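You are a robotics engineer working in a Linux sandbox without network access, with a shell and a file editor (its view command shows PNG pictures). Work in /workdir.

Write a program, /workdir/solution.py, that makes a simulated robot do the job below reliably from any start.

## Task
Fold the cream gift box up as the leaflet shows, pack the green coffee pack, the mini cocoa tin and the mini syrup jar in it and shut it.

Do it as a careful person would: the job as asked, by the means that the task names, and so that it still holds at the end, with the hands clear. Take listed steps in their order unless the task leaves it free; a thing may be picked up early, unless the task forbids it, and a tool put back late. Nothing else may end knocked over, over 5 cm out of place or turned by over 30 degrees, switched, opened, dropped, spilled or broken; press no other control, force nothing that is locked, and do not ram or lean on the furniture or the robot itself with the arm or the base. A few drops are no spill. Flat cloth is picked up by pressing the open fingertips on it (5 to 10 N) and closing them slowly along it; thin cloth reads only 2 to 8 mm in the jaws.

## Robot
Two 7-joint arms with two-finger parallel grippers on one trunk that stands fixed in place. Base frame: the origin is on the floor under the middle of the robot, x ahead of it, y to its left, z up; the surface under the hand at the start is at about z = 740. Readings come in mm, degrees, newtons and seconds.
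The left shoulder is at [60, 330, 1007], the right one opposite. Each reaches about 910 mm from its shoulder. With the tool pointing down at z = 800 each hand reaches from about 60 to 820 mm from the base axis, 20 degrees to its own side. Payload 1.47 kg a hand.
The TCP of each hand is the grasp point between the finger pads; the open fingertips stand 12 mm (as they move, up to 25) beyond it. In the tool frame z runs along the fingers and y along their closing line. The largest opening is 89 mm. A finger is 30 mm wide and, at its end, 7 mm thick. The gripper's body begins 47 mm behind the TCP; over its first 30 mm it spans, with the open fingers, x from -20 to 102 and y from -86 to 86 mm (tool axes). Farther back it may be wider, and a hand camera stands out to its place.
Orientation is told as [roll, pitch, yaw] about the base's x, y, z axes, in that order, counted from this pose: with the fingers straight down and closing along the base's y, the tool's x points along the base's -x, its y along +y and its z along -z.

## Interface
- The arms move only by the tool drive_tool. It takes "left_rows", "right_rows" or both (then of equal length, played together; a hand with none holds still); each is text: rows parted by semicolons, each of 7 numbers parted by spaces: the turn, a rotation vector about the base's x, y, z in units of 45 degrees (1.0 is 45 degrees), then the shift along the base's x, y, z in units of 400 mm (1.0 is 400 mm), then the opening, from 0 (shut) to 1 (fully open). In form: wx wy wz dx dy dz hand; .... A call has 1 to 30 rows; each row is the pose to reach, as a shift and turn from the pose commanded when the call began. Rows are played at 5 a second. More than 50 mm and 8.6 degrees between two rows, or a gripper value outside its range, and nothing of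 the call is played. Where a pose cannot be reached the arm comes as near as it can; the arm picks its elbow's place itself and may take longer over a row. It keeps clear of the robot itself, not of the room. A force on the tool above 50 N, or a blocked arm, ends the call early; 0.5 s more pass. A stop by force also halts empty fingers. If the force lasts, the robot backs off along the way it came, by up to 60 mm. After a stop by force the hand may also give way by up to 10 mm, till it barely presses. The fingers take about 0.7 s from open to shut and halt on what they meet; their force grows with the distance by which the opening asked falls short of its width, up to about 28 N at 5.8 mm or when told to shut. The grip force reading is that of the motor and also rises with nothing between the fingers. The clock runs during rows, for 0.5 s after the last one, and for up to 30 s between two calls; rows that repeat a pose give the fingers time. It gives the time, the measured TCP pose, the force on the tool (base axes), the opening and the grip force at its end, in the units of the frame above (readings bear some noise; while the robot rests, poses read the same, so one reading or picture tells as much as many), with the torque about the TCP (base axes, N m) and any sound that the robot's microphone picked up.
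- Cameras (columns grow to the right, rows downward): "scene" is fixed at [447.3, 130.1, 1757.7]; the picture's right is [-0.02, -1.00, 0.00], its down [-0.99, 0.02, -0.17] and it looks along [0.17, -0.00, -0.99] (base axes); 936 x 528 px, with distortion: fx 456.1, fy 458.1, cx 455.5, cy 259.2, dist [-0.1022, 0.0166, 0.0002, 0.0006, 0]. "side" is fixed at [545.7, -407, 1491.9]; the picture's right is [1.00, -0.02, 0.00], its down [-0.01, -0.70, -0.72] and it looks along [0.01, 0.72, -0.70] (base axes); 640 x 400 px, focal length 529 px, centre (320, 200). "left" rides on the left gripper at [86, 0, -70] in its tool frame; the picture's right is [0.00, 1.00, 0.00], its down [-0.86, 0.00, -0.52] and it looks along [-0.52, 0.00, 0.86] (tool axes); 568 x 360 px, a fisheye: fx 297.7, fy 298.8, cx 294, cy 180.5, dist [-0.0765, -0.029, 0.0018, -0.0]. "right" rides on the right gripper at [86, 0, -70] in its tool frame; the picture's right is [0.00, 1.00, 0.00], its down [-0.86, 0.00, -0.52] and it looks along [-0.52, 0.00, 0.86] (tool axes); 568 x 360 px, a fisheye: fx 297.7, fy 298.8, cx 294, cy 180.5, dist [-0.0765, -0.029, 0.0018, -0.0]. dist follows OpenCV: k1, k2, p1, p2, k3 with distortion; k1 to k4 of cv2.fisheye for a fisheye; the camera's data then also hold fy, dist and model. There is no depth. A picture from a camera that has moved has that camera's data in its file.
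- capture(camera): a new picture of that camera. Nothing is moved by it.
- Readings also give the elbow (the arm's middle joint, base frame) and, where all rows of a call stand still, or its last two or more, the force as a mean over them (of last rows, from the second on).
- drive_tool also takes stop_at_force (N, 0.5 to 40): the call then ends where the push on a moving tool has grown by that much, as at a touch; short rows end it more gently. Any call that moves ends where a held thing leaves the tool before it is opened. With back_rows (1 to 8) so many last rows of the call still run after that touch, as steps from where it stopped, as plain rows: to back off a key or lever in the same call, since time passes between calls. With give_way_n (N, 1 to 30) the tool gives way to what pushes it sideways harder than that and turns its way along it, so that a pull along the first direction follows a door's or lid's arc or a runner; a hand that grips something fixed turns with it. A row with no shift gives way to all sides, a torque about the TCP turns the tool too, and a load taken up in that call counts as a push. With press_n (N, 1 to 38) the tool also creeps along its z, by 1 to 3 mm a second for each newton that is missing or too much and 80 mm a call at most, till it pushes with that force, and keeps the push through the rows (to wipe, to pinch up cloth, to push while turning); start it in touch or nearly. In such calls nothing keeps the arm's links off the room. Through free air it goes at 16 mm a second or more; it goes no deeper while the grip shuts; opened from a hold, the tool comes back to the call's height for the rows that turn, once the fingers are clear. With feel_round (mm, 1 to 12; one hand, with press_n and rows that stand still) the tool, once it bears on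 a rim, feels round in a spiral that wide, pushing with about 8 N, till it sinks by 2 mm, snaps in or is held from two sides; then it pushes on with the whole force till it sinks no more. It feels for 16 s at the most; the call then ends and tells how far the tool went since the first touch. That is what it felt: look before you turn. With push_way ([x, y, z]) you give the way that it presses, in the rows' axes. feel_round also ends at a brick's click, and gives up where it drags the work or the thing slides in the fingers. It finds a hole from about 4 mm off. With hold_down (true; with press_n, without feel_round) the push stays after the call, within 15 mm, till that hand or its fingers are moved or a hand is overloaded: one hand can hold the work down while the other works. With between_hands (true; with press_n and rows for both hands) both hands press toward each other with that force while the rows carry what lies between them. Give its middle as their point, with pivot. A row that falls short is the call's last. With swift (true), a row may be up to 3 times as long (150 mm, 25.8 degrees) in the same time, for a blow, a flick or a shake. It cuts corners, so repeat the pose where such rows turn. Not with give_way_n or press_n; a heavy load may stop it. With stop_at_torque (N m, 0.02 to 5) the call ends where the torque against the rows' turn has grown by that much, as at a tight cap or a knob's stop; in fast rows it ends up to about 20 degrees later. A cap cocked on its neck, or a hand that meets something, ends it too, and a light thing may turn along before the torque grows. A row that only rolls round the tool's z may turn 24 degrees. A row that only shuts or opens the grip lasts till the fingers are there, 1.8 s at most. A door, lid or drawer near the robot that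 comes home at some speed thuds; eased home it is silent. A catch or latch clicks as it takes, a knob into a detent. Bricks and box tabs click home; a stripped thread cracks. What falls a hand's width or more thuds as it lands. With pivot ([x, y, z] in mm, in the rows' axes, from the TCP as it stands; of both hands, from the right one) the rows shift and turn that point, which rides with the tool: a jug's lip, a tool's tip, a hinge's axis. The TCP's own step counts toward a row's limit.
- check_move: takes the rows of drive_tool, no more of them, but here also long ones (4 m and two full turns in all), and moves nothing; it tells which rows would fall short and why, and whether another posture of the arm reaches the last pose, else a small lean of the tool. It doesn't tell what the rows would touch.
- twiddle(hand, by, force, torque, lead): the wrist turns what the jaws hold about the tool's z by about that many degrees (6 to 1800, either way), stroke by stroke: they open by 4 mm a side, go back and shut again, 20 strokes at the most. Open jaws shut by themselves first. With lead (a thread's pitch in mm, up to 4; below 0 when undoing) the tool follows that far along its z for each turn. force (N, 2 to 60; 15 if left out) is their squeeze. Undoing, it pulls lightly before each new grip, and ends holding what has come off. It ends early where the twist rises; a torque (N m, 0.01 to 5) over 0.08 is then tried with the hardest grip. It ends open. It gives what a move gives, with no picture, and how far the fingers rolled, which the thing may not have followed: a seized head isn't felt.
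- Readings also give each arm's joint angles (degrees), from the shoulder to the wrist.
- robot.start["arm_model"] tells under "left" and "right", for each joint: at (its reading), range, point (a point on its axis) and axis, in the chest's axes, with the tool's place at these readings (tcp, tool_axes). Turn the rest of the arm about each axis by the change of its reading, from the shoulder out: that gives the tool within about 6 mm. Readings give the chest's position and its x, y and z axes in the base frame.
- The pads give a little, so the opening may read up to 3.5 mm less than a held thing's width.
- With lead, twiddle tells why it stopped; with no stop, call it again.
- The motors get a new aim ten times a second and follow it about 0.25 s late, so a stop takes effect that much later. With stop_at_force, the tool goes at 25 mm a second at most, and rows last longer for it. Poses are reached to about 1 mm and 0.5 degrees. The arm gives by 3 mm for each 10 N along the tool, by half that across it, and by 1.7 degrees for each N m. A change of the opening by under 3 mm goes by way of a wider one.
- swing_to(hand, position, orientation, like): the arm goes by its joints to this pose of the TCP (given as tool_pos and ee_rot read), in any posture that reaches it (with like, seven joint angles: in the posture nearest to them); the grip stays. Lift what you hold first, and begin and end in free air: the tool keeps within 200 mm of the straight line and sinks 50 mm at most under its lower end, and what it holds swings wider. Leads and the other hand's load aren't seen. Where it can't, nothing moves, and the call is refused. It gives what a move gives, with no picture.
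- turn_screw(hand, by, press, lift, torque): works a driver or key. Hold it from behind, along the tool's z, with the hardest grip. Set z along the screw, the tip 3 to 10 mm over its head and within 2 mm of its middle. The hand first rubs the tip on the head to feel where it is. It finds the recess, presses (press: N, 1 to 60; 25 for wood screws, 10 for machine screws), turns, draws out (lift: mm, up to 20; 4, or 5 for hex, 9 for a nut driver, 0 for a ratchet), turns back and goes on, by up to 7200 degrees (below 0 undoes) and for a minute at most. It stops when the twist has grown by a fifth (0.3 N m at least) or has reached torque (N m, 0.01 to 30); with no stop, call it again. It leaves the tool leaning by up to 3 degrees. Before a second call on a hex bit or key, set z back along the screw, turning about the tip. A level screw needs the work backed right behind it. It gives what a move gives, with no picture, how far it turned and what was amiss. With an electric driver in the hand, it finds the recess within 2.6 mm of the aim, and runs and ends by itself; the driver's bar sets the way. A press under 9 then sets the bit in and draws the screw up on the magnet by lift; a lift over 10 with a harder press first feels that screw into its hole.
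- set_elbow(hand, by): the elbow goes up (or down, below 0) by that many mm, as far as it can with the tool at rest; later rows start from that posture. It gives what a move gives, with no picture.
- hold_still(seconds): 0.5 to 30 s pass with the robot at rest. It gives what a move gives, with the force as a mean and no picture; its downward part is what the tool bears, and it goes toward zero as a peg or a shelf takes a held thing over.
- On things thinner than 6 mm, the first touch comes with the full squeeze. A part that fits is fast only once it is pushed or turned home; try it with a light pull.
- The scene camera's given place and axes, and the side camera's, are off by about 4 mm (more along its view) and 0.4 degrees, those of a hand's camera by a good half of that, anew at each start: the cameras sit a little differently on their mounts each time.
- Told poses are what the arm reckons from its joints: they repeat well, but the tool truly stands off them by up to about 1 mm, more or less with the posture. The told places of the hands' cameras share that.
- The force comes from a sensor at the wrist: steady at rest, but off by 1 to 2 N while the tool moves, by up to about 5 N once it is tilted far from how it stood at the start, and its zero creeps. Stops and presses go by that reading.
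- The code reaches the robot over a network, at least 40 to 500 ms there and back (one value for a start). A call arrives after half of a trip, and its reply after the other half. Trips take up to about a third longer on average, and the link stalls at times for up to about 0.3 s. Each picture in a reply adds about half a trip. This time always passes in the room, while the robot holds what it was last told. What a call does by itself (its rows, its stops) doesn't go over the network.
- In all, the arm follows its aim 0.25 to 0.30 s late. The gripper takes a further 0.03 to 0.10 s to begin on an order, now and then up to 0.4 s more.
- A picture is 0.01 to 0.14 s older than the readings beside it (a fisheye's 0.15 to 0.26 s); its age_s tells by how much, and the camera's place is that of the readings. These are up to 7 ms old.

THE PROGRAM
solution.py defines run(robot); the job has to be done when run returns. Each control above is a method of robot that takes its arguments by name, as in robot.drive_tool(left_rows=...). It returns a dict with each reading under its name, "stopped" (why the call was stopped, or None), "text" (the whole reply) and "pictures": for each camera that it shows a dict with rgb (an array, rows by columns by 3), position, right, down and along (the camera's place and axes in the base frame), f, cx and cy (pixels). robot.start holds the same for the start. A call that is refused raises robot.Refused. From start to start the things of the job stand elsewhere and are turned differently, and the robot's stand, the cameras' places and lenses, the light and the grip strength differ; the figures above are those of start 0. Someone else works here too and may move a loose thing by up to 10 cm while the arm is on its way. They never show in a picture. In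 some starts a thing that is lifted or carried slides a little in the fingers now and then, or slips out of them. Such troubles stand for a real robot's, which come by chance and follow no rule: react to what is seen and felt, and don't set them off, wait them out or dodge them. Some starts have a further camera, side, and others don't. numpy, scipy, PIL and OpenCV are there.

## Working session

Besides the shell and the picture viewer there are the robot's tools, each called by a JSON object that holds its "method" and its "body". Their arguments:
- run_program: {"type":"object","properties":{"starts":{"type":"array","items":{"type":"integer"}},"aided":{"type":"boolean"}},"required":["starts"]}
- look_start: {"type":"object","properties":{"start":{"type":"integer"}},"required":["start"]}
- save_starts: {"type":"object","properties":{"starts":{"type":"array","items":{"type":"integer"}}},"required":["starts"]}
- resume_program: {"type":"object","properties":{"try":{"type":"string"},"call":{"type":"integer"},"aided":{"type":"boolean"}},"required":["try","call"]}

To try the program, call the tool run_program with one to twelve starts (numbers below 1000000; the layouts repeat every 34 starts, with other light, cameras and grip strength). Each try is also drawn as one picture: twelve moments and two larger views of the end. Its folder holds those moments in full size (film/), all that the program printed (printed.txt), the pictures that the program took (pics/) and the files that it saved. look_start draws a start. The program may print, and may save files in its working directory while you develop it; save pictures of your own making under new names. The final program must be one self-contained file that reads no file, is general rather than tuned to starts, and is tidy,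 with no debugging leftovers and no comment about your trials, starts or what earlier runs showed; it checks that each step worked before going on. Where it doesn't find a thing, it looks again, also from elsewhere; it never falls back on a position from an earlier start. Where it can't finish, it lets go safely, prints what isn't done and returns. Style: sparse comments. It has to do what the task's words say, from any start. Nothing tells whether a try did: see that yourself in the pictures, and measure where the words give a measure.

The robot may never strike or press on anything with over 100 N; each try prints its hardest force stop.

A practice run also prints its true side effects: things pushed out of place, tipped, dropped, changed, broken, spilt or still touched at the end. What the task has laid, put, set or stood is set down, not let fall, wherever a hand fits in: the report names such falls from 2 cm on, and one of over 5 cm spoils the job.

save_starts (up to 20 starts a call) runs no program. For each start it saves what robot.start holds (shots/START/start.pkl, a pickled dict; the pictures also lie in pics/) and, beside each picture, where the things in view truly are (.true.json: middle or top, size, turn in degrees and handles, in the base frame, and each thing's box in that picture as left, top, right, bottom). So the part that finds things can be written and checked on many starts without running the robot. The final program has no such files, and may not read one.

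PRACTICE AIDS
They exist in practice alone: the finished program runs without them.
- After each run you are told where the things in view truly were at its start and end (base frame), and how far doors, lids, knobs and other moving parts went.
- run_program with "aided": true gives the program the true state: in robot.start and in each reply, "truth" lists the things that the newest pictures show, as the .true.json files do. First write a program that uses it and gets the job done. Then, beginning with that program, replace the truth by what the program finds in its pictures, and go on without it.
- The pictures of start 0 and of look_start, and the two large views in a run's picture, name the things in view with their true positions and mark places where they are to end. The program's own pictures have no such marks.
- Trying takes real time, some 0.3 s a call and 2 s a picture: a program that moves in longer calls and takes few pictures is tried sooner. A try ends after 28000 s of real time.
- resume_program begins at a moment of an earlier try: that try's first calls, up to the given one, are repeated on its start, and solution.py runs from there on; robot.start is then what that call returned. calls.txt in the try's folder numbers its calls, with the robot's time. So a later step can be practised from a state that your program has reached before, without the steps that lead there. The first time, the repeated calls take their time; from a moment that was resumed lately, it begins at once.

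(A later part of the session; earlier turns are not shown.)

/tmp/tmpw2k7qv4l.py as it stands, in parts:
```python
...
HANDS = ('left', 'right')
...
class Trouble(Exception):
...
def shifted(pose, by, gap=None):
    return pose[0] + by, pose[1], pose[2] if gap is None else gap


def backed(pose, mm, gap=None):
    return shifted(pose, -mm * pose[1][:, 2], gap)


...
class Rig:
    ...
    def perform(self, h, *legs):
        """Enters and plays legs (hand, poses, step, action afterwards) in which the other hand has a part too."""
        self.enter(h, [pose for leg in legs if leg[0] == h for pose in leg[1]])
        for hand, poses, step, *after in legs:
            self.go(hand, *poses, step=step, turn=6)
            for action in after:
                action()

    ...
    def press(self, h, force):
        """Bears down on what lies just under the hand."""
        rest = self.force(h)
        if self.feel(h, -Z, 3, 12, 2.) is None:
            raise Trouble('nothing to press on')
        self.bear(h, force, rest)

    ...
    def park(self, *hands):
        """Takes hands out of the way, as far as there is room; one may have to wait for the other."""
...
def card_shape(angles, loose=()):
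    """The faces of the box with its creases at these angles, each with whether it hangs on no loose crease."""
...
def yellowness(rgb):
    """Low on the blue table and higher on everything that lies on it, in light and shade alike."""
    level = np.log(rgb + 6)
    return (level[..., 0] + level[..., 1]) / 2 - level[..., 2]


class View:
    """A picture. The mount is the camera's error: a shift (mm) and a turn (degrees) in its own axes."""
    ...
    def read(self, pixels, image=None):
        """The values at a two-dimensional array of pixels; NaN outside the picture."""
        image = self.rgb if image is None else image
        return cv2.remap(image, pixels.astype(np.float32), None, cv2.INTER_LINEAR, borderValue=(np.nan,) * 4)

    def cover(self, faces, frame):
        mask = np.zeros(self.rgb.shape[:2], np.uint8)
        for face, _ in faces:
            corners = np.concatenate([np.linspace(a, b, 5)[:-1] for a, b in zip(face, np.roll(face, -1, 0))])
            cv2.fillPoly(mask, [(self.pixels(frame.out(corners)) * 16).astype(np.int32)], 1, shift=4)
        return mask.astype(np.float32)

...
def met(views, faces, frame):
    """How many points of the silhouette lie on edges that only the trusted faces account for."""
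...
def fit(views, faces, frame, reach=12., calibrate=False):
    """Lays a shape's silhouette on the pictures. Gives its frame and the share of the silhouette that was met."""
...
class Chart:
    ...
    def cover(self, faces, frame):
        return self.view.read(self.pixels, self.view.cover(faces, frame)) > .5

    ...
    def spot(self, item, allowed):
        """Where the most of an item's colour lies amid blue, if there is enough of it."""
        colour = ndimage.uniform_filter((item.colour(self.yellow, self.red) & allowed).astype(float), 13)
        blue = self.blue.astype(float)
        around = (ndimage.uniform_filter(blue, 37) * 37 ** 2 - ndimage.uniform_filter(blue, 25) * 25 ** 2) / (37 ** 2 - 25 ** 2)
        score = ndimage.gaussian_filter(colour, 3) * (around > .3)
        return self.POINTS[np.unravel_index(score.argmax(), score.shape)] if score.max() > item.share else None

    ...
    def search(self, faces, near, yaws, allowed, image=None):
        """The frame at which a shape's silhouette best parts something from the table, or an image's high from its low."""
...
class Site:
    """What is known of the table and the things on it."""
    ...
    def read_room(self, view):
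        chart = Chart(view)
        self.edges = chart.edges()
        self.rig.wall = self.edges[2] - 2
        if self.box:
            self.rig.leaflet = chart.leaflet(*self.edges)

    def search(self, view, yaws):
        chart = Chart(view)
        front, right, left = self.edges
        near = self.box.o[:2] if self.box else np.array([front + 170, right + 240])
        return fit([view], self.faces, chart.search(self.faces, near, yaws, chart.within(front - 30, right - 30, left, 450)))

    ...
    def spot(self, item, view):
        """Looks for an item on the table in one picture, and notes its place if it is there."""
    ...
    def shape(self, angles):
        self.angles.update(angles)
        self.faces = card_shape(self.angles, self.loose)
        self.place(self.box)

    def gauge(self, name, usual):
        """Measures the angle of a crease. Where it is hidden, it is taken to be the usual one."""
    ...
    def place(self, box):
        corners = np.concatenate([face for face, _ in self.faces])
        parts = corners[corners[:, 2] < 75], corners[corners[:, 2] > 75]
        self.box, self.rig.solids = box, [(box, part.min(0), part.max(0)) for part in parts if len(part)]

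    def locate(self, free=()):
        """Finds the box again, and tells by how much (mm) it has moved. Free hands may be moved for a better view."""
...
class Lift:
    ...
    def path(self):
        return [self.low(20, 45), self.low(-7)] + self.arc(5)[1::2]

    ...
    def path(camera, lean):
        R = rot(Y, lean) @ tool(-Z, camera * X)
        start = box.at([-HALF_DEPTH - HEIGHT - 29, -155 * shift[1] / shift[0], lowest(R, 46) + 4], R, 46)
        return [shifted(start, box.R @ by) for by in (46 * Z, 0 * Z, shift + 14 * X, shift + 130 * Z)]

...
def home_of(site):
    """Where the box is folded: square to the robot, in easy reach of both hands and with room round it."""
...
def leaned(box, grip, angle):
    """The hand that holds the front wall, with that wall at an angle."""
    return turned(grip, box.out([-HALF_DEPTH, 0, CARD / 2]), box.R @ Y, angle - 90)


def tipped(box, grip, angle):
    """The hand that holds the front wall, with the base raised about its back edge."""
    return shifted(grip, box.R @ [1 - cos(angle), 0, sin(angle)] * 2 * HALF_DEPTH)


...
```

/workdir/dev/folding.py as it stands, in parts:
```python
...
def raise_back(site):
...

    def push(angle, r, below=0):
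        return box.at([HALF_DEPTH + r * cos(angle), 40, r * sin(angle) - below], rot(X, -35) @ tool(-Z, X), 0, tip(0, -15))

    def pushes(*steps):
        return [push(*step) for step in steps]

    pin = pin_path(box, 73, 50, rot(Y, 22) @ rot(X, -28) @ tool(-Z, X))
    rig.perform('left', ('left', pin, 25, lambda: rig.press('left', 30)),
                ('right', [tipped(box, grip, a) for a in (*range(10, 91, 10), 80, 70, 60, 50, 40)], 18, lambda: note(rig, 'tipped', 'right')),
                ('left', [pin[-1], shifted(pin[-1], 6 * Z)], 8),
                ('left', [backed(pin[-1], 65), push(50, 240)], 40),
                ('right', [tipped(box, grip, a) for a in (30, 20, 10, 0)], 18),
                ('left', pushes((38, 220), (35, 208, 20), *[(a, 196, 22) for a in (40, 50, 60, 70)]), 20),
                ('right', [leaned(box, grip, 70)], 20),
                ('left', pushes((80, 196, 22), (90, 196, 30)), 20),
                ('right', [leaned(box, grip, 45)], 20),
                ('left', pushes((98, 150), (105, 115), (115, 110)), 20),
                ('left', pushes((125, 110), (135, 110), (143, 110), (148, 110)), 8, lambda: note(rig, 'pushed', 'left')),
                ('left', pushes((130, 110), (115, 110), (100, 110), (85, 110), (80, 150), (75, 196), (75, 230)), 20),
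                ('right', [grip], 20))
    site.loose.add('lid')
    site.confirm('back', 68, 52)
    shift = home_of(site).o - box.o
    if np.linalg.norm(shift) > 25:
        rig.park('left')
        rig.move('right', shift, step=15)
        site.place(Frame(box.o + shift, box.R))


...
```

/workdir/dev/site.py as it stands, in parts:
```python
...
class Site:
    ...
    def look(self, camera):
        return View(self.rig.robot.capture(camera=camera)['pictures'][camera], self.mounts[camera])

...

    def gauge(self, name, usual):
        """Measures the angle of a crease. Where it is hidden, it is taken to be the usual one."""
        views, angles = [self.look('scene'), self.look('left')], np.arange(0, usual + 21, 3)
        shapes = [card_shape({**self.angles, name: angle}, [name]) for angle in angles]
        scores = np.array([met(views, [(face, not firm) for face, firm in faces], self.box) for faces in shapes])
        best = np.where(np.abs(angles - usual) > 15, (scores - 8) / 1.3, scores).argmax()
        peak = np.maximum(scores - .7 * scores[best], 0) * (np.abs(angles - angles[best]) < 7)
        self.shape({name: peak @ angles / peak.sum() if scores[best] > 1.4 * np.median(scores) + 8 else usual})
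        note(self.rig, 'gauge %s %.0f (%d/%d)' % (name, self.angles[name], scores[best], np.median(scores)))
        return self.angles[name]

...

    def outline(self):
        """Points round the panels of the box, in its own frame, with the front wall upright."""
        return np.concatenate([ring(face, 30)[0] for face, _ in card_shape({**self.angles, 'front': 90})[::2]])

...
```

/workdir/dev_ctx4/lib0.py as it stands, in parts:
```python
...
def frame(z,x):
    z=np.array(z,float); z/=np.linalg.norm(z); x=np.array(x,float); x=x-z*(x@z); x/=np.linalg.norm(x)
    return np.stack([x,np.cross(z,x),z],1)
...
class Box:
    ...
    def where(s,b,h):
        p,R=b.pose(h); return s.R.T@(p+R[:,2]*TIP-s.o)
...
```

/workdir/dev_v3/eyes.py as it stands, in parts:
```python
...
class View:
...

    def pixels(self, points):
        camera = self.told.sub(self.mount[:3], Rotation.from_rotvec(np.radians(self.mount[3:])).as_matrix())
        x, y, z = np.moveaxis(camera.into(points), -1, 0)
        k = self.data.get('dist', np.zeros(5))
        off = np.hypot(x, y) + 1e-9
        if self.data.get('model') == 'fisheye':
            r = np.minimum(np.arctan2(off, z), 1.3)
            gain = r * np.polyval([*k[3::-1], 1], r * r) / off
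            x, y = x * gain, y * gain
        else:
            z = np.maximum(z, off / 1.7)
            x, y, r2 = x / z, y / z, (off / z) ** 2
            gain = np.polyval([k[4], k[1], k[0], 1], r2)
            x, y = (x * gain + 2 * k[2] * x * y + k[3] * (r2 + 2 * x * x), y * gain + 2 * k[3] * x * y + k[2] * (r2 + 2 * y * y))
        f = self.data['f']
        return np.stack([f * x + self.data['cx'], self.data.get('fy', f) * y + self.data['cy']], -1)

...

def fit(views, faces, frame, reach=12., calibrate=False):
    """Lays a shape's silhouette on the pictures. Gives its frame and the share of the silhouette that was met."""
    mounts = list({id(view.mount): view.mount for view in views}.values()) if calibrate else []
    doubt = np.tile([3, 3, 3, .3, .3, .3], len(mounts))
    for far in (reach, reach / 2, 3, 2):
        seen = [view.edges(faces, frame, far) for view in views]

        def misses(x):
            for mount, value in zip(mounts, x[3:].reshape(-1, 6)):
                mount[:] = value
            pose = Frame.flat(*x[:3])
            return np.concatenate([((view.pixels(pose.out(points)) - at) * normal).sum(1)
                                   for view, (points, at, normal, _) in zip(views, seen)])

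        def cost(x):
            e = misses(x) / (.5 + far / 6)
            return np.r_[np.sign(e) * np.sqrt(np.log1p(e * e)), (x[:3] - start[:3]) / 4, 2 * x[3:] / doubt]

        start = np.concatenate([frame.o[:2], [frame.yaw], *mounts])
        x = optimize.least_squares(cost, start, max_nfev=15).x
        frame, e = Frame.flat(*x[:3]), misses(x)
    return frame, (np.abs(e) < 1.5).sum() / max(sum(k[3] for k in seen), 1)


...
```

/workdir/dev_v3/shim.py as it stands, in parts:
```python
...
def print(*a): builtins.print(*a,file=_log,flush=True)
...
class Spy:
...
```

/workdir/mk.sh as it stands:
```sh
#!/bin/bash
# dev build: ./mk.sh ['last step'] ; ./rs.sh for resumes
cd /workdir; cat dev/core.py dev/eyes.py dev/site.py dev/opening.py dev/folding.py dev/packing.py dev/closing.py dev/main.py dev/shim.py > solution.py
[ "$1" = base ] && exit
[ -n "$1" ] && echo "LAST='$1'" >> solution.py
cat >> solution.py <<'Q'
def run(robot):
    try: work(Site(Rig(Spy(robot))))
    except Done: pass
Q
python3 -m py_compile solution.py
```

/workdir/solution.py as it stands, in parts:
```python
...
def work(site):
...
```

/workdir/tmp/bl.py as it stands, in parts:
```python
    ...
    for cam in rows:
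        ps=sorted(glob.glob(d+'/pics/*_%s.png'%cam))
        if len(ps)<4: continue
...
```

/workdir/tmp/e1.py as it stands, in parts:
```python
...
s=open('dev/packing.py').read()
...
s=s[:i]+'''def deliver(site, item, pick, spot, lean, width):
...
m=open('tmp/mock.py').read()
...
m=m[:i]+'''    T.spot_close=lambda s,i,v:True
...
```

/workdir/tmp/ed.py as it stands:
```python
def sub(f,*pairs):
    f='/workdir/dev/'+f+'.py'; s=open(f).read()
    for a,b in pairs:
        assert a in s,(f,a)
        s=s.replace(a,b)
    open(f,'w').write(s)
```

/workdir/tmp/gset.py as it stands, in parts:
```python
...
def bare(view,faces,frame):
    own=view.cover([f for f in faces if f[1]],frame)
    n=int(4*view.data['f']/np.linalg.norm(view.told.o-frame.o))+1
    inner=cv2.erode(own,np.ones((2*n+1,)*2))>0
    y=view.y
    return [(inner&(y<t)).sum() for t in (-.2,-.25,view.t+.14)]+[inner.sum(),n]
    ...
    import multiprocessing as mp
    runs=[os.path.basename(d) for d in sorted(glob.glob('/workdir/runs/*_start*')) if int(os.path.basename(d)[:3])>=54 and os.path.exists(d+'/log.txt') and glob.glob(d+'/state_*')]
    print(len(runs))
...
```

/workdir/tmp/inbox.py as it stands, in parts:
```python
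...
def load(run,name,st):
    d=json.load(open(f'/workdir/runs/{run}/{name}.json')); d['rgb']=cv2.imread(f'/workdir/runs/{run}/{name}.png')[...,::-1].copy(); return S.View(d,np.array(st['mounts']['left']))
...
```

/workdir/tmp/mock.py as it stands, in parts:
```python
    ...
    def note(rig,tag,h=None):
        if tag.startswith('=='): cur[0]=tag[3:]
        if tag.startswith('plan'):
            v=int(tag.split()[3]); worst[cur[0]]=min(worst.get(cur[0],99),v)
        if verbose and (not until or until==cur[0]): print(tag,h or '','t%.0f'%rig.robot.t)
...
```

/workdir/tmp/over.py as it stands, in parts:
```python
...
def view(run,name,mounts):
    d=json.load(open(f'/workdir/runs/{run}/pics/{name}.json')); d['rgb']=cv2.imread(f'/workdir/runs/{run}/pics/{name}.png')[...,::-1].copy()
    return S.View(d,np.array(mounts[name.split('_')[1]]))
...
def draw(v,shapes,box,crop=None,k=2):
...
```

View /workdir/tmp/a.png

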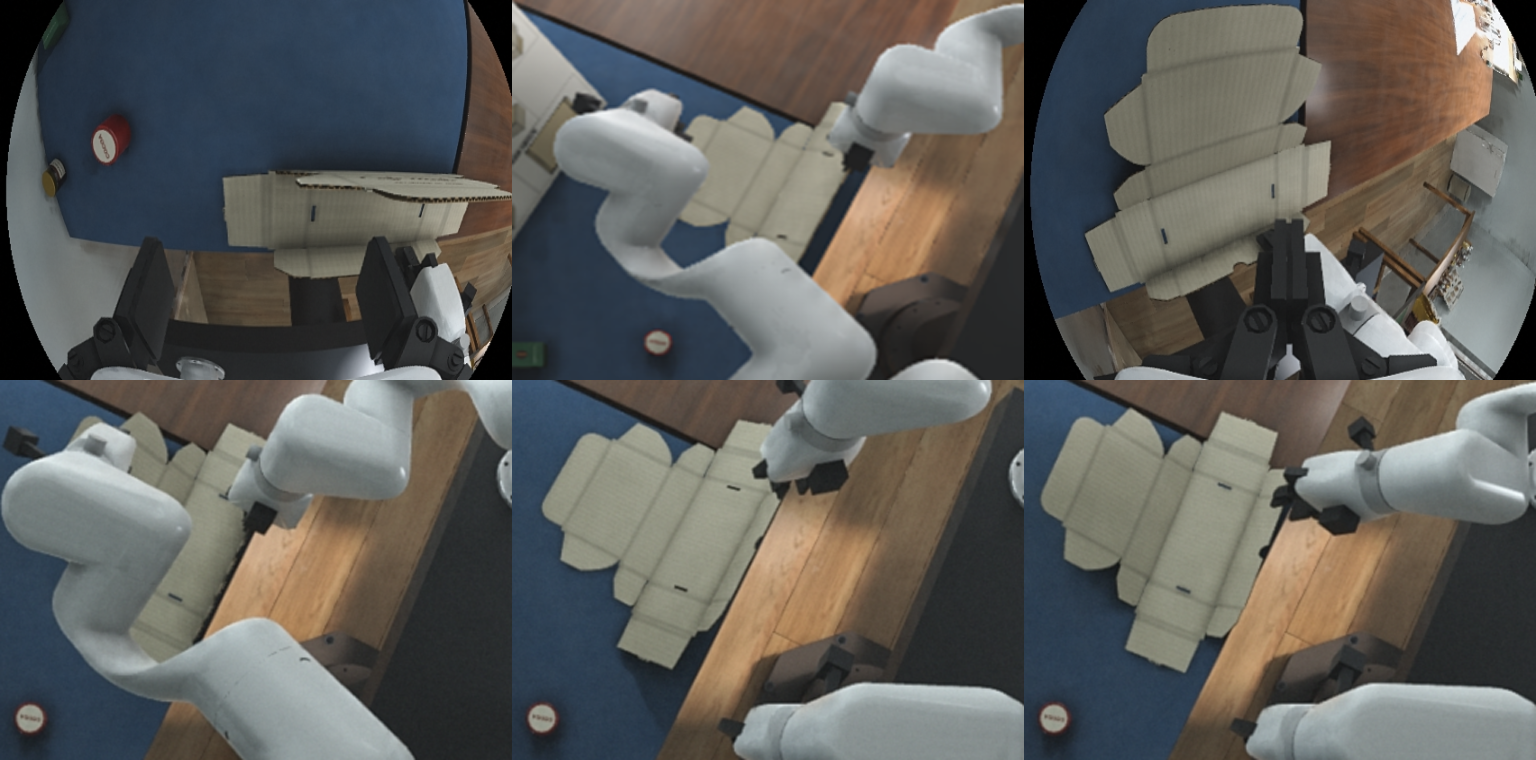

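View /workdir/runs/103_start240/film.png

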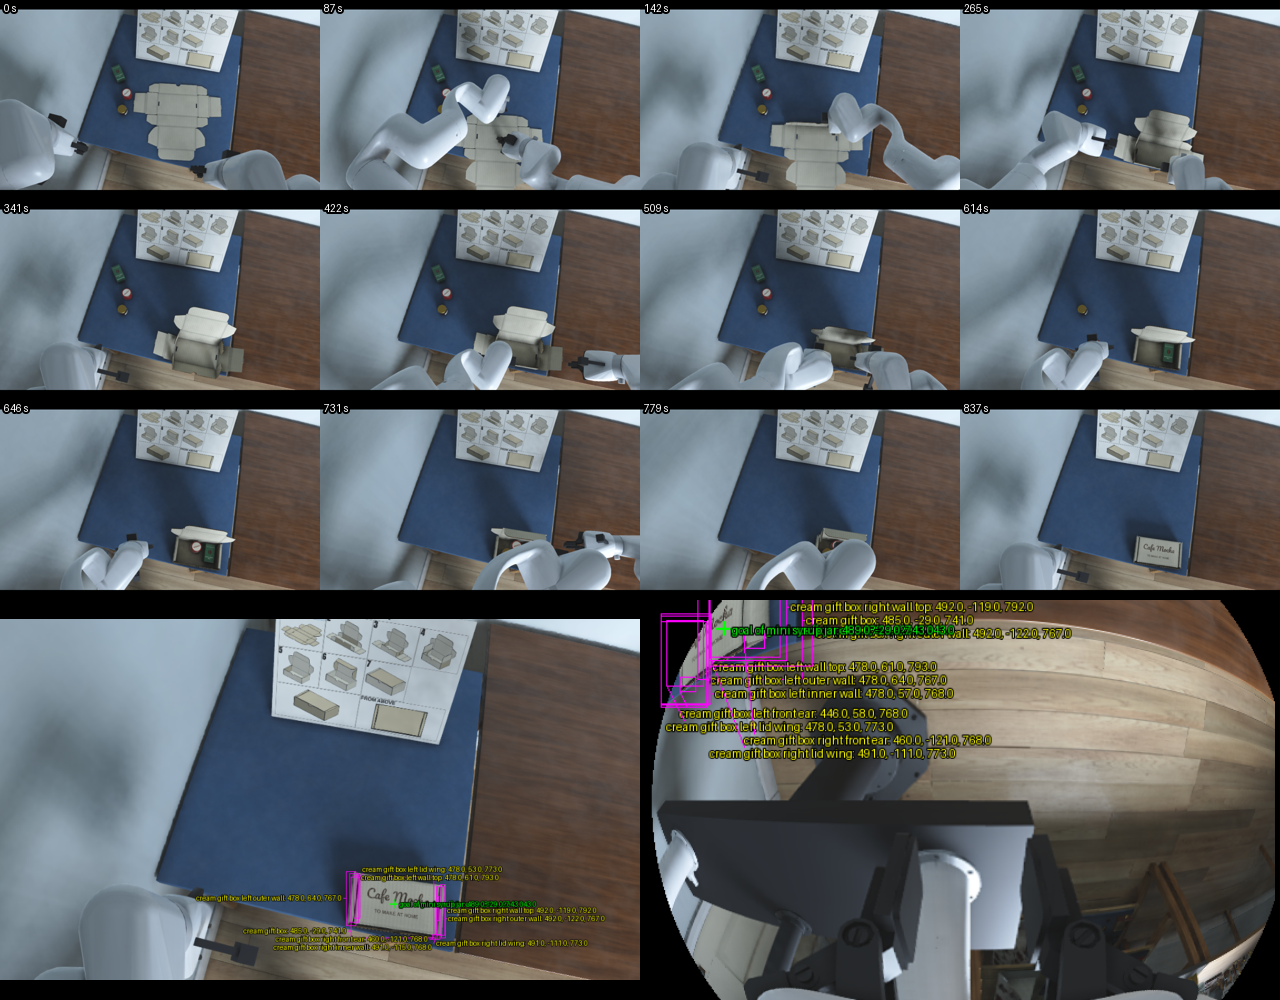

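```bash
cd /workdir/tmp && cat > r240.py <<'P'
from over import *
run='103_start240'
mounts={c:np.zeros(6) for c in ('scene','left')}
def V(name):
    d=json.load(open(f'/workdir/runs/{run}/pics/{name}.json')); d['rgb']=cv2.imread(f'/workdir/runs/{run}/pics/{name}.png')[...,::-1].copy()
    return S.View(d,mounts[name.split('_')[1]])
class R:
    from_leaflet=S.Rig.from_leaflet
rig=R(); site=S.Site(rig); site.mounts=mounts
site.read_room(V('000_scene'))
scene=V('005_scene'); site.box,sh=site.search(scene,range(0,360,5)); site.read_room(scene)
views=[V('010_left'),V('015_left')]
box,sh=S.fit(views,S.FLAT,site.box,24); box,sh=S.fit(views+[scene],S.FLAT,box,24,calibrate=True)
site.box=box; site.shape({}); site.loose|={'front','lid'}
for it in site.items: site.spot(it,scene)
home=S.home_of(site); print('home',home.o,site.edges)
site.place(home); site.shape({'front':90,'back':66,'left front ear':83,'left back ear':76,'left wall':36})
S.note=lambda rig,t:print(t)
site.look=lambda c:V({'scene':'185_scene','left':'186_left'}[c])
site.locate()
site.shape({'right front ear':83,'right back ear':76})
views=[V('202_scene'),V('203_left')]
angles=np.arange(0,57,3); name='right wall'
for v in views:
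    print([int(S.met([v],[(f,not s) for f,s in S.card_shape({**site.angles,name:a},[name])],site.box)) for a in angles])
print(angles)
site.look=lambda c:views[c=='left']
a=site.gauge(name,36)
sh=lambda a:[(f,not s) for f,s in S.card_shape({**site.angles,name:a},[name])]
cv2.imwrite('a.png',np.hstack([draw(v,[(sh(a),(0,0,255)),(sh(36),(0,255,0))],site.box,k=4) for v in views]))
P
OMP_NUM_THREADS=1 python3 r240.py
```

```text
home [473.5 -31.5 740. ] (np.float64(418.5), np.float64(-166.5), np.float64(486.0))
locate [476.1 -29.8] 0.8 share 0.28/0.29
[16, 16, 17, 18, 17, 18, 16, 14, 12, 12, 7, 6, 3, 4, 3, 1, 1, 1, 0]
[0, 0, 0, 0, 0, 0, 0, 0, 0, 0, 0, 0, 0, 0, 0, 0, 0, 0, 0]
[ 0  3  6  9 12 15 18 21 24 27 30 33 36 39 42 45 48 51 54]
gauge right wall 36 (14/12)
```

View /workdir/tmp/a.png

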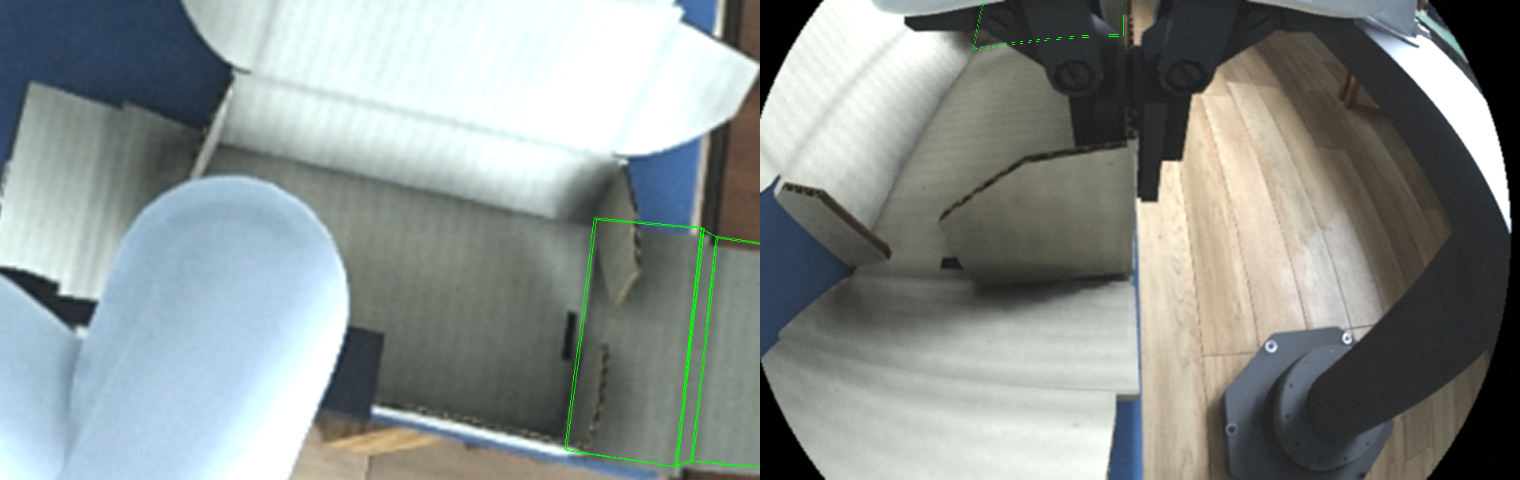

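```bash
cd /workdir/tmp && cat > bl2.py <<'P'
from over import *
import os
rows=[]
for d in sorted(glob.glob('/workdir/runs/*_start*')):
    ps=sorted(glob.glob(d+'/pics/*_scene.png'))
    if len(ps)<25: continue
    out=[]
    for cam in ('scene','left'):
        ps=sorted(glob.glob(d+'/pics/*_%s.png'%cam))
        im=cv2.imread(ps[12]); rgb=cv2.GaussianBlur(im[...,::-1].astype(np.float32),(0,0),1)
        y=S.yellowness(rgb); t=np.percentile(y,4); m=y<min(t+.15,-.2)
        bright=(m&(rgb.mean(-1)>1.8*np.median(rgb[m].mean(-1)))).mean() if m.any() else 0
        out.append((ps[12],t,bright))
    rows.append(out)
ims=[]
for c in (0,1):
  for r in sorted(rows,key=lambda r:-r[c][2])[:4]+sorted(rows,key=lambda r:r[c][1])[:2]+sorted(rows,key=lambda r:-r[c][1])[:2]:
    p,t,b=r[c]; im=cv2.imread(p); y=S.yellowness(cv2.GaussianBlur(im[...,::-1].astype(np.float32),(0,0),1)); m=y<min(t+.15,-.2)
    im[m]=im[m]*.6+np.array([100,0,100])
    im=cv2.resize(im if c else im[60:460,170:770],(380,250)); cv2.putText(im,'%s %.2f'%(p.split('/')[3][4:],t),(4,16),0,.55,(0,255,255),1); ims.append(im)
cv2.imwrite('a.png',np.vstack([np.hstack(ims[k:k+4]) for k in range(0,16,4)]))
P
OMP_NUM_THREADS=1 python3 bl2.py
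```

```text
(no output)
```

View /workdir/tmp/a.png

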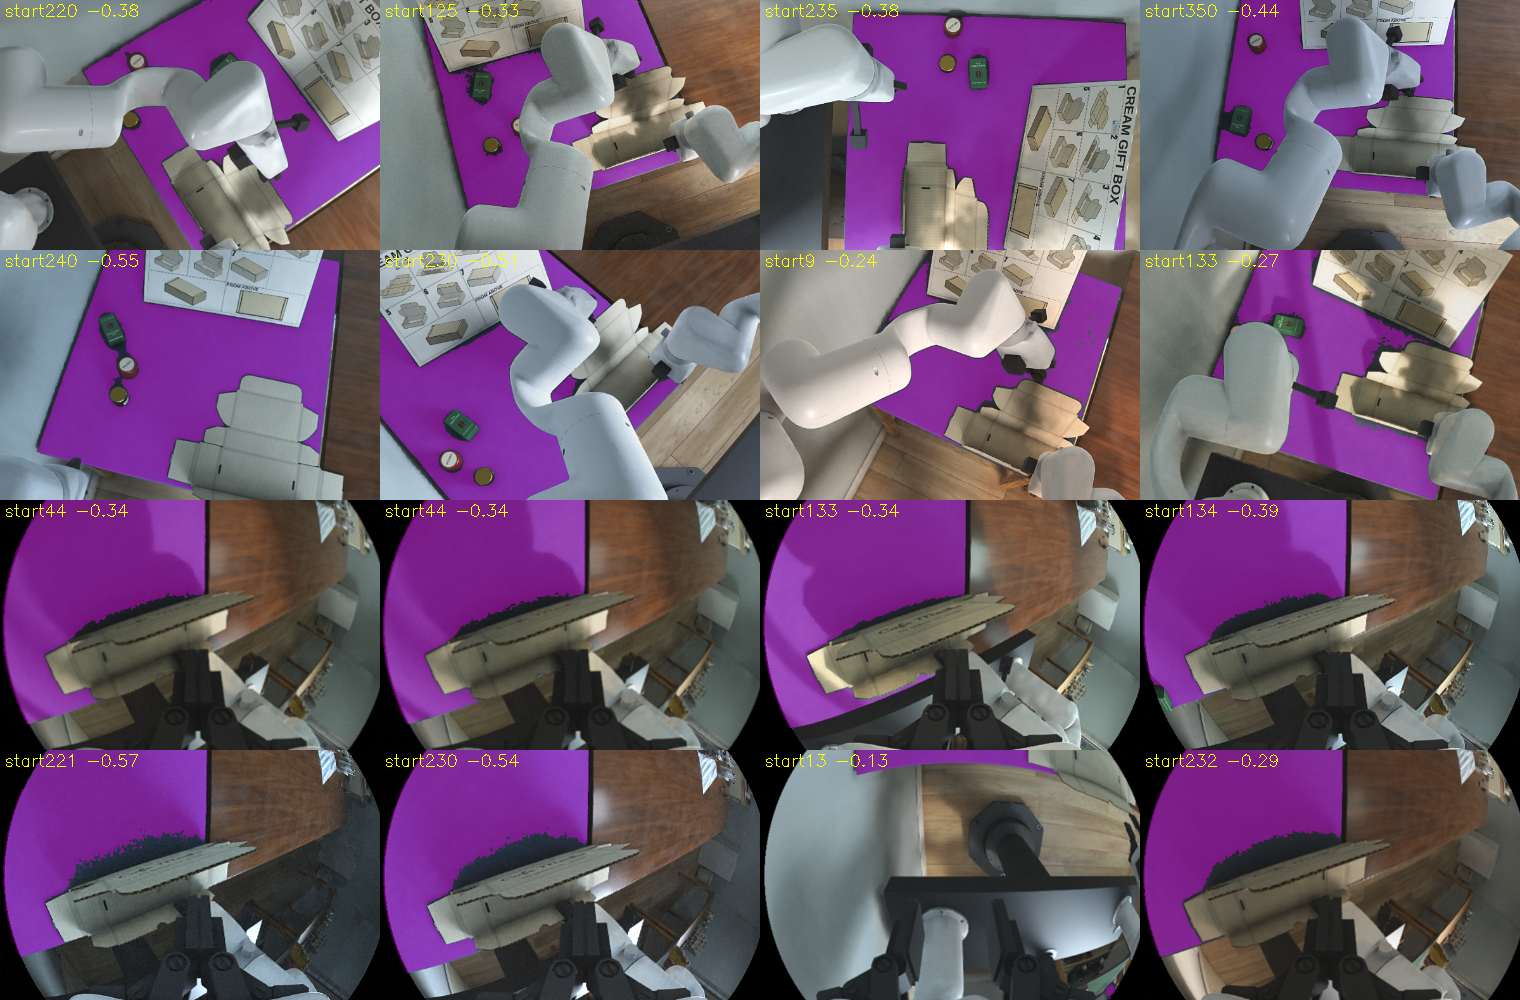

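```bash
cd /workdir && cp -r dev dev_v4 && python3 - <<'P'
import sys; sys.path.insert(0,'tmp')
from ed import sub
sub('eyes',('''    def pixels(self, points):
        camera =''','''    @functools.cached_property
    def table(self):
        """Where the picture plainly shows the blue table."""
        yellow = yellowness(cv2.GaussianBlur(self.rgb, (0, 0), 1))
        return yellow < min(np.percentile(yellow, 4) + .15, -.2)

    def pixels(self, points):
        camera ='''),
('''def fit(views, faces, frame, reach=12.''','''def bare(view, faces, frame):
    """The share of the trusted faces in whose place the picture shows the table."""
    margin = int(4 * view.data['f'] / np.linalg.norm(view.told.o - frame.o)) + 1
    inner = cv2.erode(view.cover([face for face in faces if face[1]], frame), np.ones((2 * margin + 1,) * 2)) > 0
    return view.table[inner].sum() / (inner.sum() + 25 * margin ** 2)


def fit(views, faces, frame, reach=12.'''))
s=open('dev/site.py').read()
a=s.index('    def gauge('); b=s.index('    def outline(')
s=s[:a]+'''    def crease(self, views, name, usual):
        """The angle of a crease. Where its edges are hidden, it is the likeliest one that the pictures allow."""
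        angles = np.arange(0, usual + 21, 3)
        shapes = [[(face, not firm) for face, firm in card_shape({**self.angles, name: angle}, [name])] for angle in angles]
        scores = np.array([met(views, faces, self.box) for faces in shapes])
        shares = np.array([max(bare(view, faces, self.box) for view in views) for faces in shapes])
        off = np.where(shares < shares.min() + .2, np.abs(angles - usual), np.inf)
        best = np.select([off <= 15, off < np.inf], [scores, (scores - 8) / 1.3], -np.inf).argmax()
        note(self.rig, 'crease %s %d (%d/%d) bare %.2f' % (name, angles[best], scores[best], np.median(scores), shares[best]))
        if scores[best] <= 1.4 * np.median(scores) + 8:
            return usual if off.min() < 2 else angles[off.argmin()]
        peak = np.maximum(scores - .7 * scores[best], 0) * (np.abs(angles - angles[best]) < 7)
        return peak @ angles / peak.sum()

    def gauge(self, name, usual, least=0):
        """Measures a crease. One that seems too flat is looked at again with the idle hands away."""
        views = [self.look('scene'), self.look('left')]
        angle = self.crease(views, name, usual)
        if angle < least:
            self.shape({name: usual})
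            self.rig.park(*[h for h in HANDS if h not in self.rig.held])
            angle = self.crease(views + [self.look('scene')], name, usual)
        self.shape({name: angle})
        note(self.rig, 'gauge %s %.0f' % (name, angle))
        return angle

    def confirm(self, name, usual, least):
        if self.gauge(name, usual, least) < least:
            raise Trouble('the crease of the %s is not bent enough' % name)

'''+s[b:]
open('dev/site.py','w').write(s)
s=open('dev/folding.py').read()
a=s.index("    rig.perform('left', ('left', pin, 25"); b=s.index("    shift = home_of(site).o - box.o")
s=s[:a]+'''    crease = [('left', pin, 25, lambda: rig.press('left', 30)),
              ('right', [tipped(box, grip, a) for a in (*range(10, 91, 10), 80, 70, 60, 50, 40)], 18, lambda: note(rig, 'tipped', 'right')),
              ('left', [pin[-1], shifted(pin[-1], 6 * Z)], 8),
              ('left', [backed(pin[-1], 65), push(50, 240)], 40),
              ('right', [tipped(box, grip, a) for a in (30, 20, 10, 0)], 18, lambda: site.shape({'back': 43}))]
    bend = [('left', pushes((50, 240), (38, 220), (35, 208, 20), *[(a, 196, 22) for a in (40, 50, 60, 70)]), 20),
            ('right', [leaned(box, grip, 70)], 20),
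            ('left', pushes((80, 196, 22), (90, 196, 30)), 20),
            ('right', [leaned(box, grip, 45)], 20),
            ('left', pushes((98, 150), (105, 115), (115, 110)), 20),
            ('left', pushes((125, 110), (135, 110), (143, 110), (148, 110)), 8, lambda: note(rig, 'pushed', 'left')),
            ('left', pushes((130, 110), (115, 110), (100, 110), (85, 110), (80, 150), (75, 196), (75, 230)), 20),
            ('right', [grip], 20)]
    site.loose.add('lid')
    for attempt in range(3):
        angle = site.gauge('back', 68, 52) if 'back' in site.angles else 0
        if angle >= 52:
            break
        rig.perform('left', *(bend if angle > 30 else crease + bend))
    else:
        raise Trouble('the back wall does not stay up')
'''+s[b:]
open('dev/folding.py','w').write(s)
P
cd tmp && OMP_NUM_THREADS=1 python3 r245.py; cat mock.py | head -80; cat ../fin.py
```

```text
[574.   46.5 740. ] 38.47048085676404 0.8766177739430544 {'scene': array([ 0.6, -0.2,  3. , -0. ,  0.1,  0.1]), 'left': array([ 0.4,  1.9,  0.4, -0.2,  0.1, -0.1])}
home [479.5  16.5 740. ]
locate [480.6  16.8] 0.4 share 0.45/0.44
[11, 10, 8, 7, 6, 6, 5, 6, 14, 12, 7, 7, 4, 4, 6, 4, 1, 0, 0, 0, 0, 0, 0, 0, 0, 0, 0, 0, 0, 0]
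[0, 0, 0, 0, 0, 0, 0, 0, 0, 0, 0, 0, 0, 0, 0, 0, 0, 0, 0, 0, 0, 0, 0, 0, 0, 0, 0, 0, 3, 2]
[ 0  3  6  9 12 15 18 21 24 27 30 33 36 39 42 45 48 51 54 57 60 63 66 69 72 75 78 81 84 87]
crease back 63 (0/4) bare 0.01
gauge back 68
import sys,pickle,time,io,traceback; sys.path.insert(0,'/workdir/tmp')
from sim import *
import importlib.util,shutil,tempfile
_f=tempfile.mktemp('.py'); open(_f,'w').write(''.join(open('/workdir/dev/%s.py'%k).read() for k in 'core eyes site opening folding packing closing main'.split()))
_s=importlib.util.spec_from_file_location('S',_f); S=importlib.util.module_from_spec(_s); _s.loader.exec_module(S); np.set_printoptions(precision=1,suppress=True,linewidth=200)
L=pickle.load(open('/workdir/tmp/layouts.pkl','rb'))
THR=int(os.environ.get('THR',5))
def mock(i,verbose=False,until=None):
    l=L[i]; start=pickle.load(open(f'/workdir/shots/{i}/start.pkl','rb')); out=[]; cur=['']; worst={}
    def note(rig,tag,h=None):
        if tag.startswith('=='): cur[0]=tag[3:]
        if tag.startswith('plan'):
            v=int(tag.split()[3]); worst[cur[0]]=min(worst.get(cur[0],99),v)
        if verbose and (not until or until==cur[0]): print(tag,h or '','t%.0f'%rig.robot.t)
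    S.note=note; S.print=lambda *a: out.append(' '.join(map(str,a))) if not verbose else print(*a)
    def survey(s):
        s.edges=l['edges']; s.rig.wall=round((l['edges'][2]-487)/50)*50+487-3.5; s.rig.park('right'); s.rig.leaflet=Frame.flat(*l['leaflet']); s.box=Frame.flat(*l['box'])
        sides=[-X,-Y,X,Y]
        for _ in range(2):
            v,k=s.look_from(s.box.out([50,0,0]),sides); sides=[sides[k-2],sides[k-1],sides[k-3]] if len(sides)==4 else sides
        s.shape({})
        for it,p in zip(s.items,l['items']): it.frame=Frame.flat(p[0],p[1],p[2]+90)
    T=S.Site
    T.survey=survey; T.look=lambda s,c:None; T.locate=lambda s,free=():0.; T.spot_items=lambda s,v:None; T.spot=lambda s,i,v:True; T.gauge=lambda s,n,a:(s.shape({n:a}),a)[1]
    def feel(s,h,way,force,far,step): s.move(h,way*(22 if far==32 else 3)); return force
    def take(s,h,what,a,b): s.grip(h,0); s.held[h]=what,-1
    S.Rig.feel=feel; S.Rig.take=take; S.Rig.press=lambda *a:None; S.Rig.bear=lambda s,*a:setattr(s,'clicks',s.clicks+1); S.fit=lambda v,f,fr,*a,**k:(fr,.5)
    def lrun(s,rig,h,push): rig.go(h,s.low(20,8),s.low(-7),s.low(5),*s.swap(5),*s.arc(5)); return True
    S.Lift.run=lrun
    T.spot_close=lambda s,i,v:True
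    if not hasattr(S,'_sd'): S._sd=S.deliver
    def sd(site,it,pick,spot,*a):
        S._sd(site,it,pick,spot,*a)
        if spot: out.append('relay '+it.name)
    S.deliver=sd
    if not hasattr(S,'_ch'): S._ch=S.Rig.choose
    def choose(s,h,paths,*a,**k):
        p=S._ch(s,h,paths,*a,**k)
        if verbose and p.least<THR and (not until or until==cur[0]): print('LOW',h,p.least,p.number,len(paths)); explain(s,h,p.path+list(k.get('later',[])))
        return p
    S.Rig.choose=choose
    if os.environ.get('SPRUNG') and not hasattr(S,'_ro'):
        S._ro=S.roll_over
        def ro(site,side):
            site.shape({S.HAND[side]+' '+k:v for k,v in S.SPRUNG.items()}); S._ro(site,side)
        S.roll_over=ro
    m=Mock(start); site=S.Site(S.Rig(m)); t0=time.time()
    for name,step in S.steps_for(site):
        note(site.rig,'== '+name)
        try: step()
        except S.Trouble as e:
            out.append('FAIL %s: %s'%(name,e))
            if 'seat' in name and 'did not' in str(e): out.pop(); continue
            break
        if name==until: break
    return site,'%2d wall%.0f home %s t%.0f cpu%.0f low %s %s'%(i,site.rig.wall+3-m.ymax,site.box.o[:2].round(),m.t,time.time()-t0,{k:v for k,v in worst.items() if v<12},out)
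if __name__=='__main__':
    if sys.argv[1]=='v': print(mock(int(sys.argv[2]),True,*sys.argv[3:])[1])
    else:
        import multiprocessing as mp
        def f(i): return mock(i)[1]
        with mp.Pool(2) as p:
            for r in p.imap(f,range(34) if sys.argv[1]=='all' else map(int,sys.argv[1:])): print(r,flush=True)
import re,py_compile,subprocess
src=''.join(open('/workdir/dev/%s.py'%k).read() for k in 'core eyes site opening folding packing closing main'.split())
src=re.sub(r", lambda: note\([^()]*\)","",src)
src=re.sub(r"(?m)^ +note\(.*\)\n","",src)
assert 'note(' not in src
open('/workdir/solution.py','w').write(src)
py_compile.compile('/workdir/solution.py',doraise=True)
print(len(src.splitlines()),'lines', max(map(len,src.splitlines())),'max width')
```

```bash
cd /workdir && sed -i 's/T.gauge=lambda s,n,a:/T.gauge=lambda s,n,a,least=0:/' tmp/mock.py && ./mk.sh base && cat >> solution.py <<'Q'
_perform=Rig.perform; _rb=raise_back; _crease=Site.crease; ST=set()
def _p(rig,h,*legs):
    if len(legs)==13 and 'miss' not in ST: ST.add('miss'); print('STAGED miss'); legs=legs[:5]
    return _perform(rig,h,*legs)
Rig.perform=_p
def raise_back(site):
    _rb(site)
    if 'int' not in ST: ST.add('int'); raise Trouble('STAGED interruption')
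def _c(site,views,name,usual):
    a=_crease(site,views,name,usual)
    if len(views)==2 and (name,usual) not in ST and usual!=86 and (name!='back' or 'int' in ST): ST.add((name,usual)); print('STAGED false look',name,a); return 0
    return a
Site.crease=_c
def run(robot):
    try: work(Site(Rig(Spy(robot))))
    except Done: pass
Q
python3 -m py_compile solution.py
```

```text
(no output)
```

{"method": "run_program", "body": {"starts": [245,240], "aided": true}}

```text
start 245: the program ran to its end; ended at 297 s after 153 calls; force stops 0; side effects: none; picture: runs/104_start245/film.png
truly, at the start (base frame, mm): cream gift box middle [573.0, 46.0, 741.0], turned -52.0 degrees; green coffee pack middle [767.0, 472.0, 756.0], turned 118.0 degrees; cream gift box inside top [576.0, 49.0, 743.0], turned -52.0 degrees; mini cocoa tin middle [585.0, 355.0, 758.0], turned 16.0 degrees; mini syrup jar middle [544.0, 501.0, 760.0], turned 52.0 degrees; cream gift box front wall middle [512.0, -1.0, 741.0], turned to 0.0 degrees (shut 90.0, open 0.0); cream gift box left front ear middle [444.0, 87.0, 741.0], turned to -0.0 degrees (shut 90.0, open 0.0); cream gift box right front ear middle [583.0, -88.0, 741.0], turned to -0.0 degrees (shut 90.0, open 0.0); cream gift box left outer wall middle [499.0, 140.0, 741.0], turned to -0.0 degrees (shut 90.0, open 0.0); cream gift box left wall top middle [481.0, 162.0, 741.0], turned to -0.0 degrees (shut 90.0, open 0.0); cream gift box right outer wall middle [646.0, -47.0, 741.0], turned to -0.0 degrees (shut 90.0, open 0.0); cream gift box left inner wall middle [464.0, 184.0, 741.0], turned to -0.0 degrees (shut 90.0, open 0.0); cream gift box back wall middle [633.0, 94.0, 741.0], turned to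 -0.0 degrees (shut 90.0, open 0.0); cream gift box left back ear middle [562.0, 181.0, 741.0], turned to 0.0 degrees (shut 90.0, open 0.0); cream gift box right wall top middle [664.0, -70.0, 741.0], turned to 0.0 degrees (shut 90.0, open 0.0); cream gift box right inner wall middle [682.0, -92.0, 741.0], turned to 0.0 degrees (shut 90.0, open 0.0)
truly, at the end (base frame, mm): cream gift box middle [489.0, 17.0, 741.0], turned -90.0 degrees; green coffee pack middle [767.0, 472.0, 756.0], turned 118.0 degrees; cream gift box inside top [493.0, 17.0, 743.0], turned -90.0 degrees; mini cocoa tin middle [585.0, 355.0, 758.0], turned 16.0 degrees; mini syrup jar middle [544.0, 501.0, 760.0], turned 52.0 degrees; cream gift box left front ear middle [416.0, 129.0, 753.0], turned to 0.0 degrees (shut 90.0, open 0.0); cream gift box left inner wall middle [488.0, 193.0, 742.0], turned to -0.0 degrees (shut 90.0, open 0.0); cream gift box left wall top middle [488.0, 165.0, 742.0], turned to -0.0 degrees (shut 90.0, open 0.0); cream gift box left outer wall middle [488.0, 136.0, 742.0], turned to 0.0 degrees (shut 90.0, open 0.0); cream gift box left lid wing middle [591.0, 118.0, 829.0], turned to 0.9 degrees (shut 90.0, open 0.0); cream gift box left back ear middle [552.0, 129.0, 762.0], turned to -0.6 degrees (shut 90.0, open 0.0); cream gift box right inner wall middle [489.0, -159.0, 742.0], turned to -0.0 degrees (shut 90.0, open 0.0); cream gift box front wall middle [415.0, 17.0, 753.0], turned to 28.0 degrees (shut 90.0, open 0.0); cream gift box right front ear middle [416.0, -95.0, 753.0], turned to 0.0 degrees (shut 90.0, open 0.0); cream gift box right wall top middle [489.0, -131.0, 742.0], turned to -0.0 degrees (shut 90.0, open 0.0); cream gift box right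 outer wall middle [489.0, -102.0, 742.0], turned to 0.6 degrees (shut 90.0, open 0.0)
truly, parts that move: cream gift box front wall turns from 90 (shut) to 0 (open) degrees: 0 at the start, 0 to 89.8 on the way, 28 at the end; cream gift box left front ear turns from 90 (shut) to 0 (open) degrees: -0 at the start, -0 to -0 on the way, 0 at the end; cream gift box right front ear turns from 90 (shut) to 0 (open) degrees: -0 at the start, -0 to -0 on the way, 0 at the end; cream gift box left outer wall turns from 90 (shut) to 0 (open) degrees: -0 at the start, -0 to 0.9 on the way, 0 at the end; cream gift box left wall top turns from 90 (shut) to 0 (open) degrees: -0 at the start, -0 to -0 on the way, -0 at the end; cream gift box right outer wall turns from 90 (shut) to 0 (open) degrees: -0 at the start, -0 to 1.2 on the way, 0.6 at the end; cream gift box left inner wall turns from 90 (shut) to 0 (open) degrees: -0 at the start, -0 to -0 on the way, -0 at the end; cream gift box back wall turns from 90 (shut) to 0 (open) degrees: -0 at the start, -0 to 139.7 on the way, 59.9 at the end

start 240: the program ran to its end; ended at 817 s after 490 calls; force stops 0; side effects: none; picture: runs/104_start240/film.png
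truly, at the start (base frame, mm): cream gift box middle [682.0, 93.0, 741.0], turned 100.0 degrees; green coffee pack middle [768.0, 400.0, 756.0], turned -52.0 degrees; cream gift box inside top [678.0, 92.0, 743.0], turned 100.0 degrees; mini cocoa tin middle [674.0, 330.0, 758.0], turned 148.0 degrees; mini syrup jar middle [594.0, 329.0, 760.0], turned 14.0 degrees; cream gift box tuck flap middle [461.0, 55.0, 741.0], turned to -0.0 degrees (shut 90.0, open 0.0); cream gift box left lid wing middle [548.0, -32.0, 741.0], turned to 0.0 degrees (shut 90.0, open 0.0); cream gift box lid middle [532.0, 67.0, 741.0], turned to -0.0 degrees (shut 90.0, open 0.0); cream gift box left back ear middle [626.0, -31.0, 741.0], turned to 0.0 degrees (shut 90.0, open 0.0); cream gift box right lid wing middle [514.0, 166.0, 741.0], turned to 0.0 degrees (shut 90.0, open 0.0); cream gift box back wall middle [606.0, 80.0, 741.0], turned to -0.0 degrees (shut 90.0, open 0.0); cream gift box right back ear middle [589.0, 191.0, 741.0], turned to 0.0 degrees (shut 90.0, open 0.0); cream gift box left outer wall middle [702.0, -25.0, 741.0], turned to -0.0 degrees (shut 90.0, open 0.0); cream gift box left wall top middle [707.0, -53.0, 741.0], turned to -0.0 degrees (shut 90.0, open 0.0)
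truly, at the end (base frame, mm): cream gift box middle [471.0, -33.0, 741.0], turned -89.0 degrees; green coffee pack middle [477.0, -82.0, 759.0], turned -88.0 degrees; cream gift box inside top [475.0, -33.0, 743.0], turned -89.0 degrees; mini cocoa tin middle [498.0, -24.0, 761.0], turned 120.0 degrees; cream gift box left wall top middle [470.0, 57.0, 793.0], turned to 88.8 degrees (shut 90.0, open 0.0); cream gift box left front ear middle [438.0, 57.0, 768.0], turned to 89.4 degrees (shut 90.0, open 0.0); cream gift box left outer wall middle [470.0, 61.0, 767.0], turned to 89.4 degrees (shut 90.0, open 0.0); cream gift box right wall top middle [473.0, -123.0, 793.0], turned to 89.9 degrees (shut 90.0, open 0.0); cream gift box left lid wing middle [470.0, 49.0, 773.0], turned to 89.3 degrees (shut 90.0, open 0.0); cream gift box left inner wall middle [470.0, 54.0, 768.0], turned to 90.4 degrees (shut 90.0, open 0.0); cream gift box right front ear middle [441.0, -123.0, 768.0], turned to 89.4 degrees (shut 90.0, open 0.0); cream gift box right outer wall middle [473.0, -126.0, 767.0], turned to 89.4 degrees (shut 90.0, open 0.0); cream gift box left back ear middle [499.0, 58.0, 765.0], turned to 89.4 degrees (shut 90.0, open 0.0); cream gift box right lid wing middle [472.0, -115.0, 773.0], turned to 89.2 degrees (shut 90.0, open 0.0); cream gift box right inner wall middle [473.0, -119.0, 768.0], turned to 89.2 degrees (shut 90.0, open 0.0); cream gift box right back ear middle [501.0, -122.0, 765.0], turned to 89.4 degrees (shut 90.0, open 0.0)
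truly, parts that move: cream gift box tuck flap turns from 90 (shut) to 0 (open) degrees: -0 at the start, -6.2 to 105.1 on the way, 89.3 at the end; cream gift box left lid wing turns from 90 (shut) to 0 (open) degrees: 0 at the start, 0 to 172 on the way, 89.3 at the end; cream gift box lid turns from 90 (shut) to 0 (open) degrees: -0 at the start, -0.2 to 89.8 on the way, 89.8 at the end; cream gift box left back ear turns from 90 (shut) to 0 (open) degrees: 0 at the start, -4.7 to 151 on the way, 89.4 at the end; cream gift box right lid wing turns from 90 (shut) to 0 (open) degrees: 0 at the start, -1.3 to 172 on the way, 89.2 at the end; cream gift box back wall turns from 90 (shut) to 0 (open) degrees: -0 at the start, -0 to 139.5 on the way, 91.5 at the end; cream gift box right back ear turns from 90 (shut) to 0 (open) degrees: 0 at the start, -0.8 to 150.7 on the way, 89.4 at the end; cream gift box left outer wall turns from 90 (shut) to 0 (open) degrees: -0 at the start, -0 to 90.5 on the way, 89.4 at the end
```

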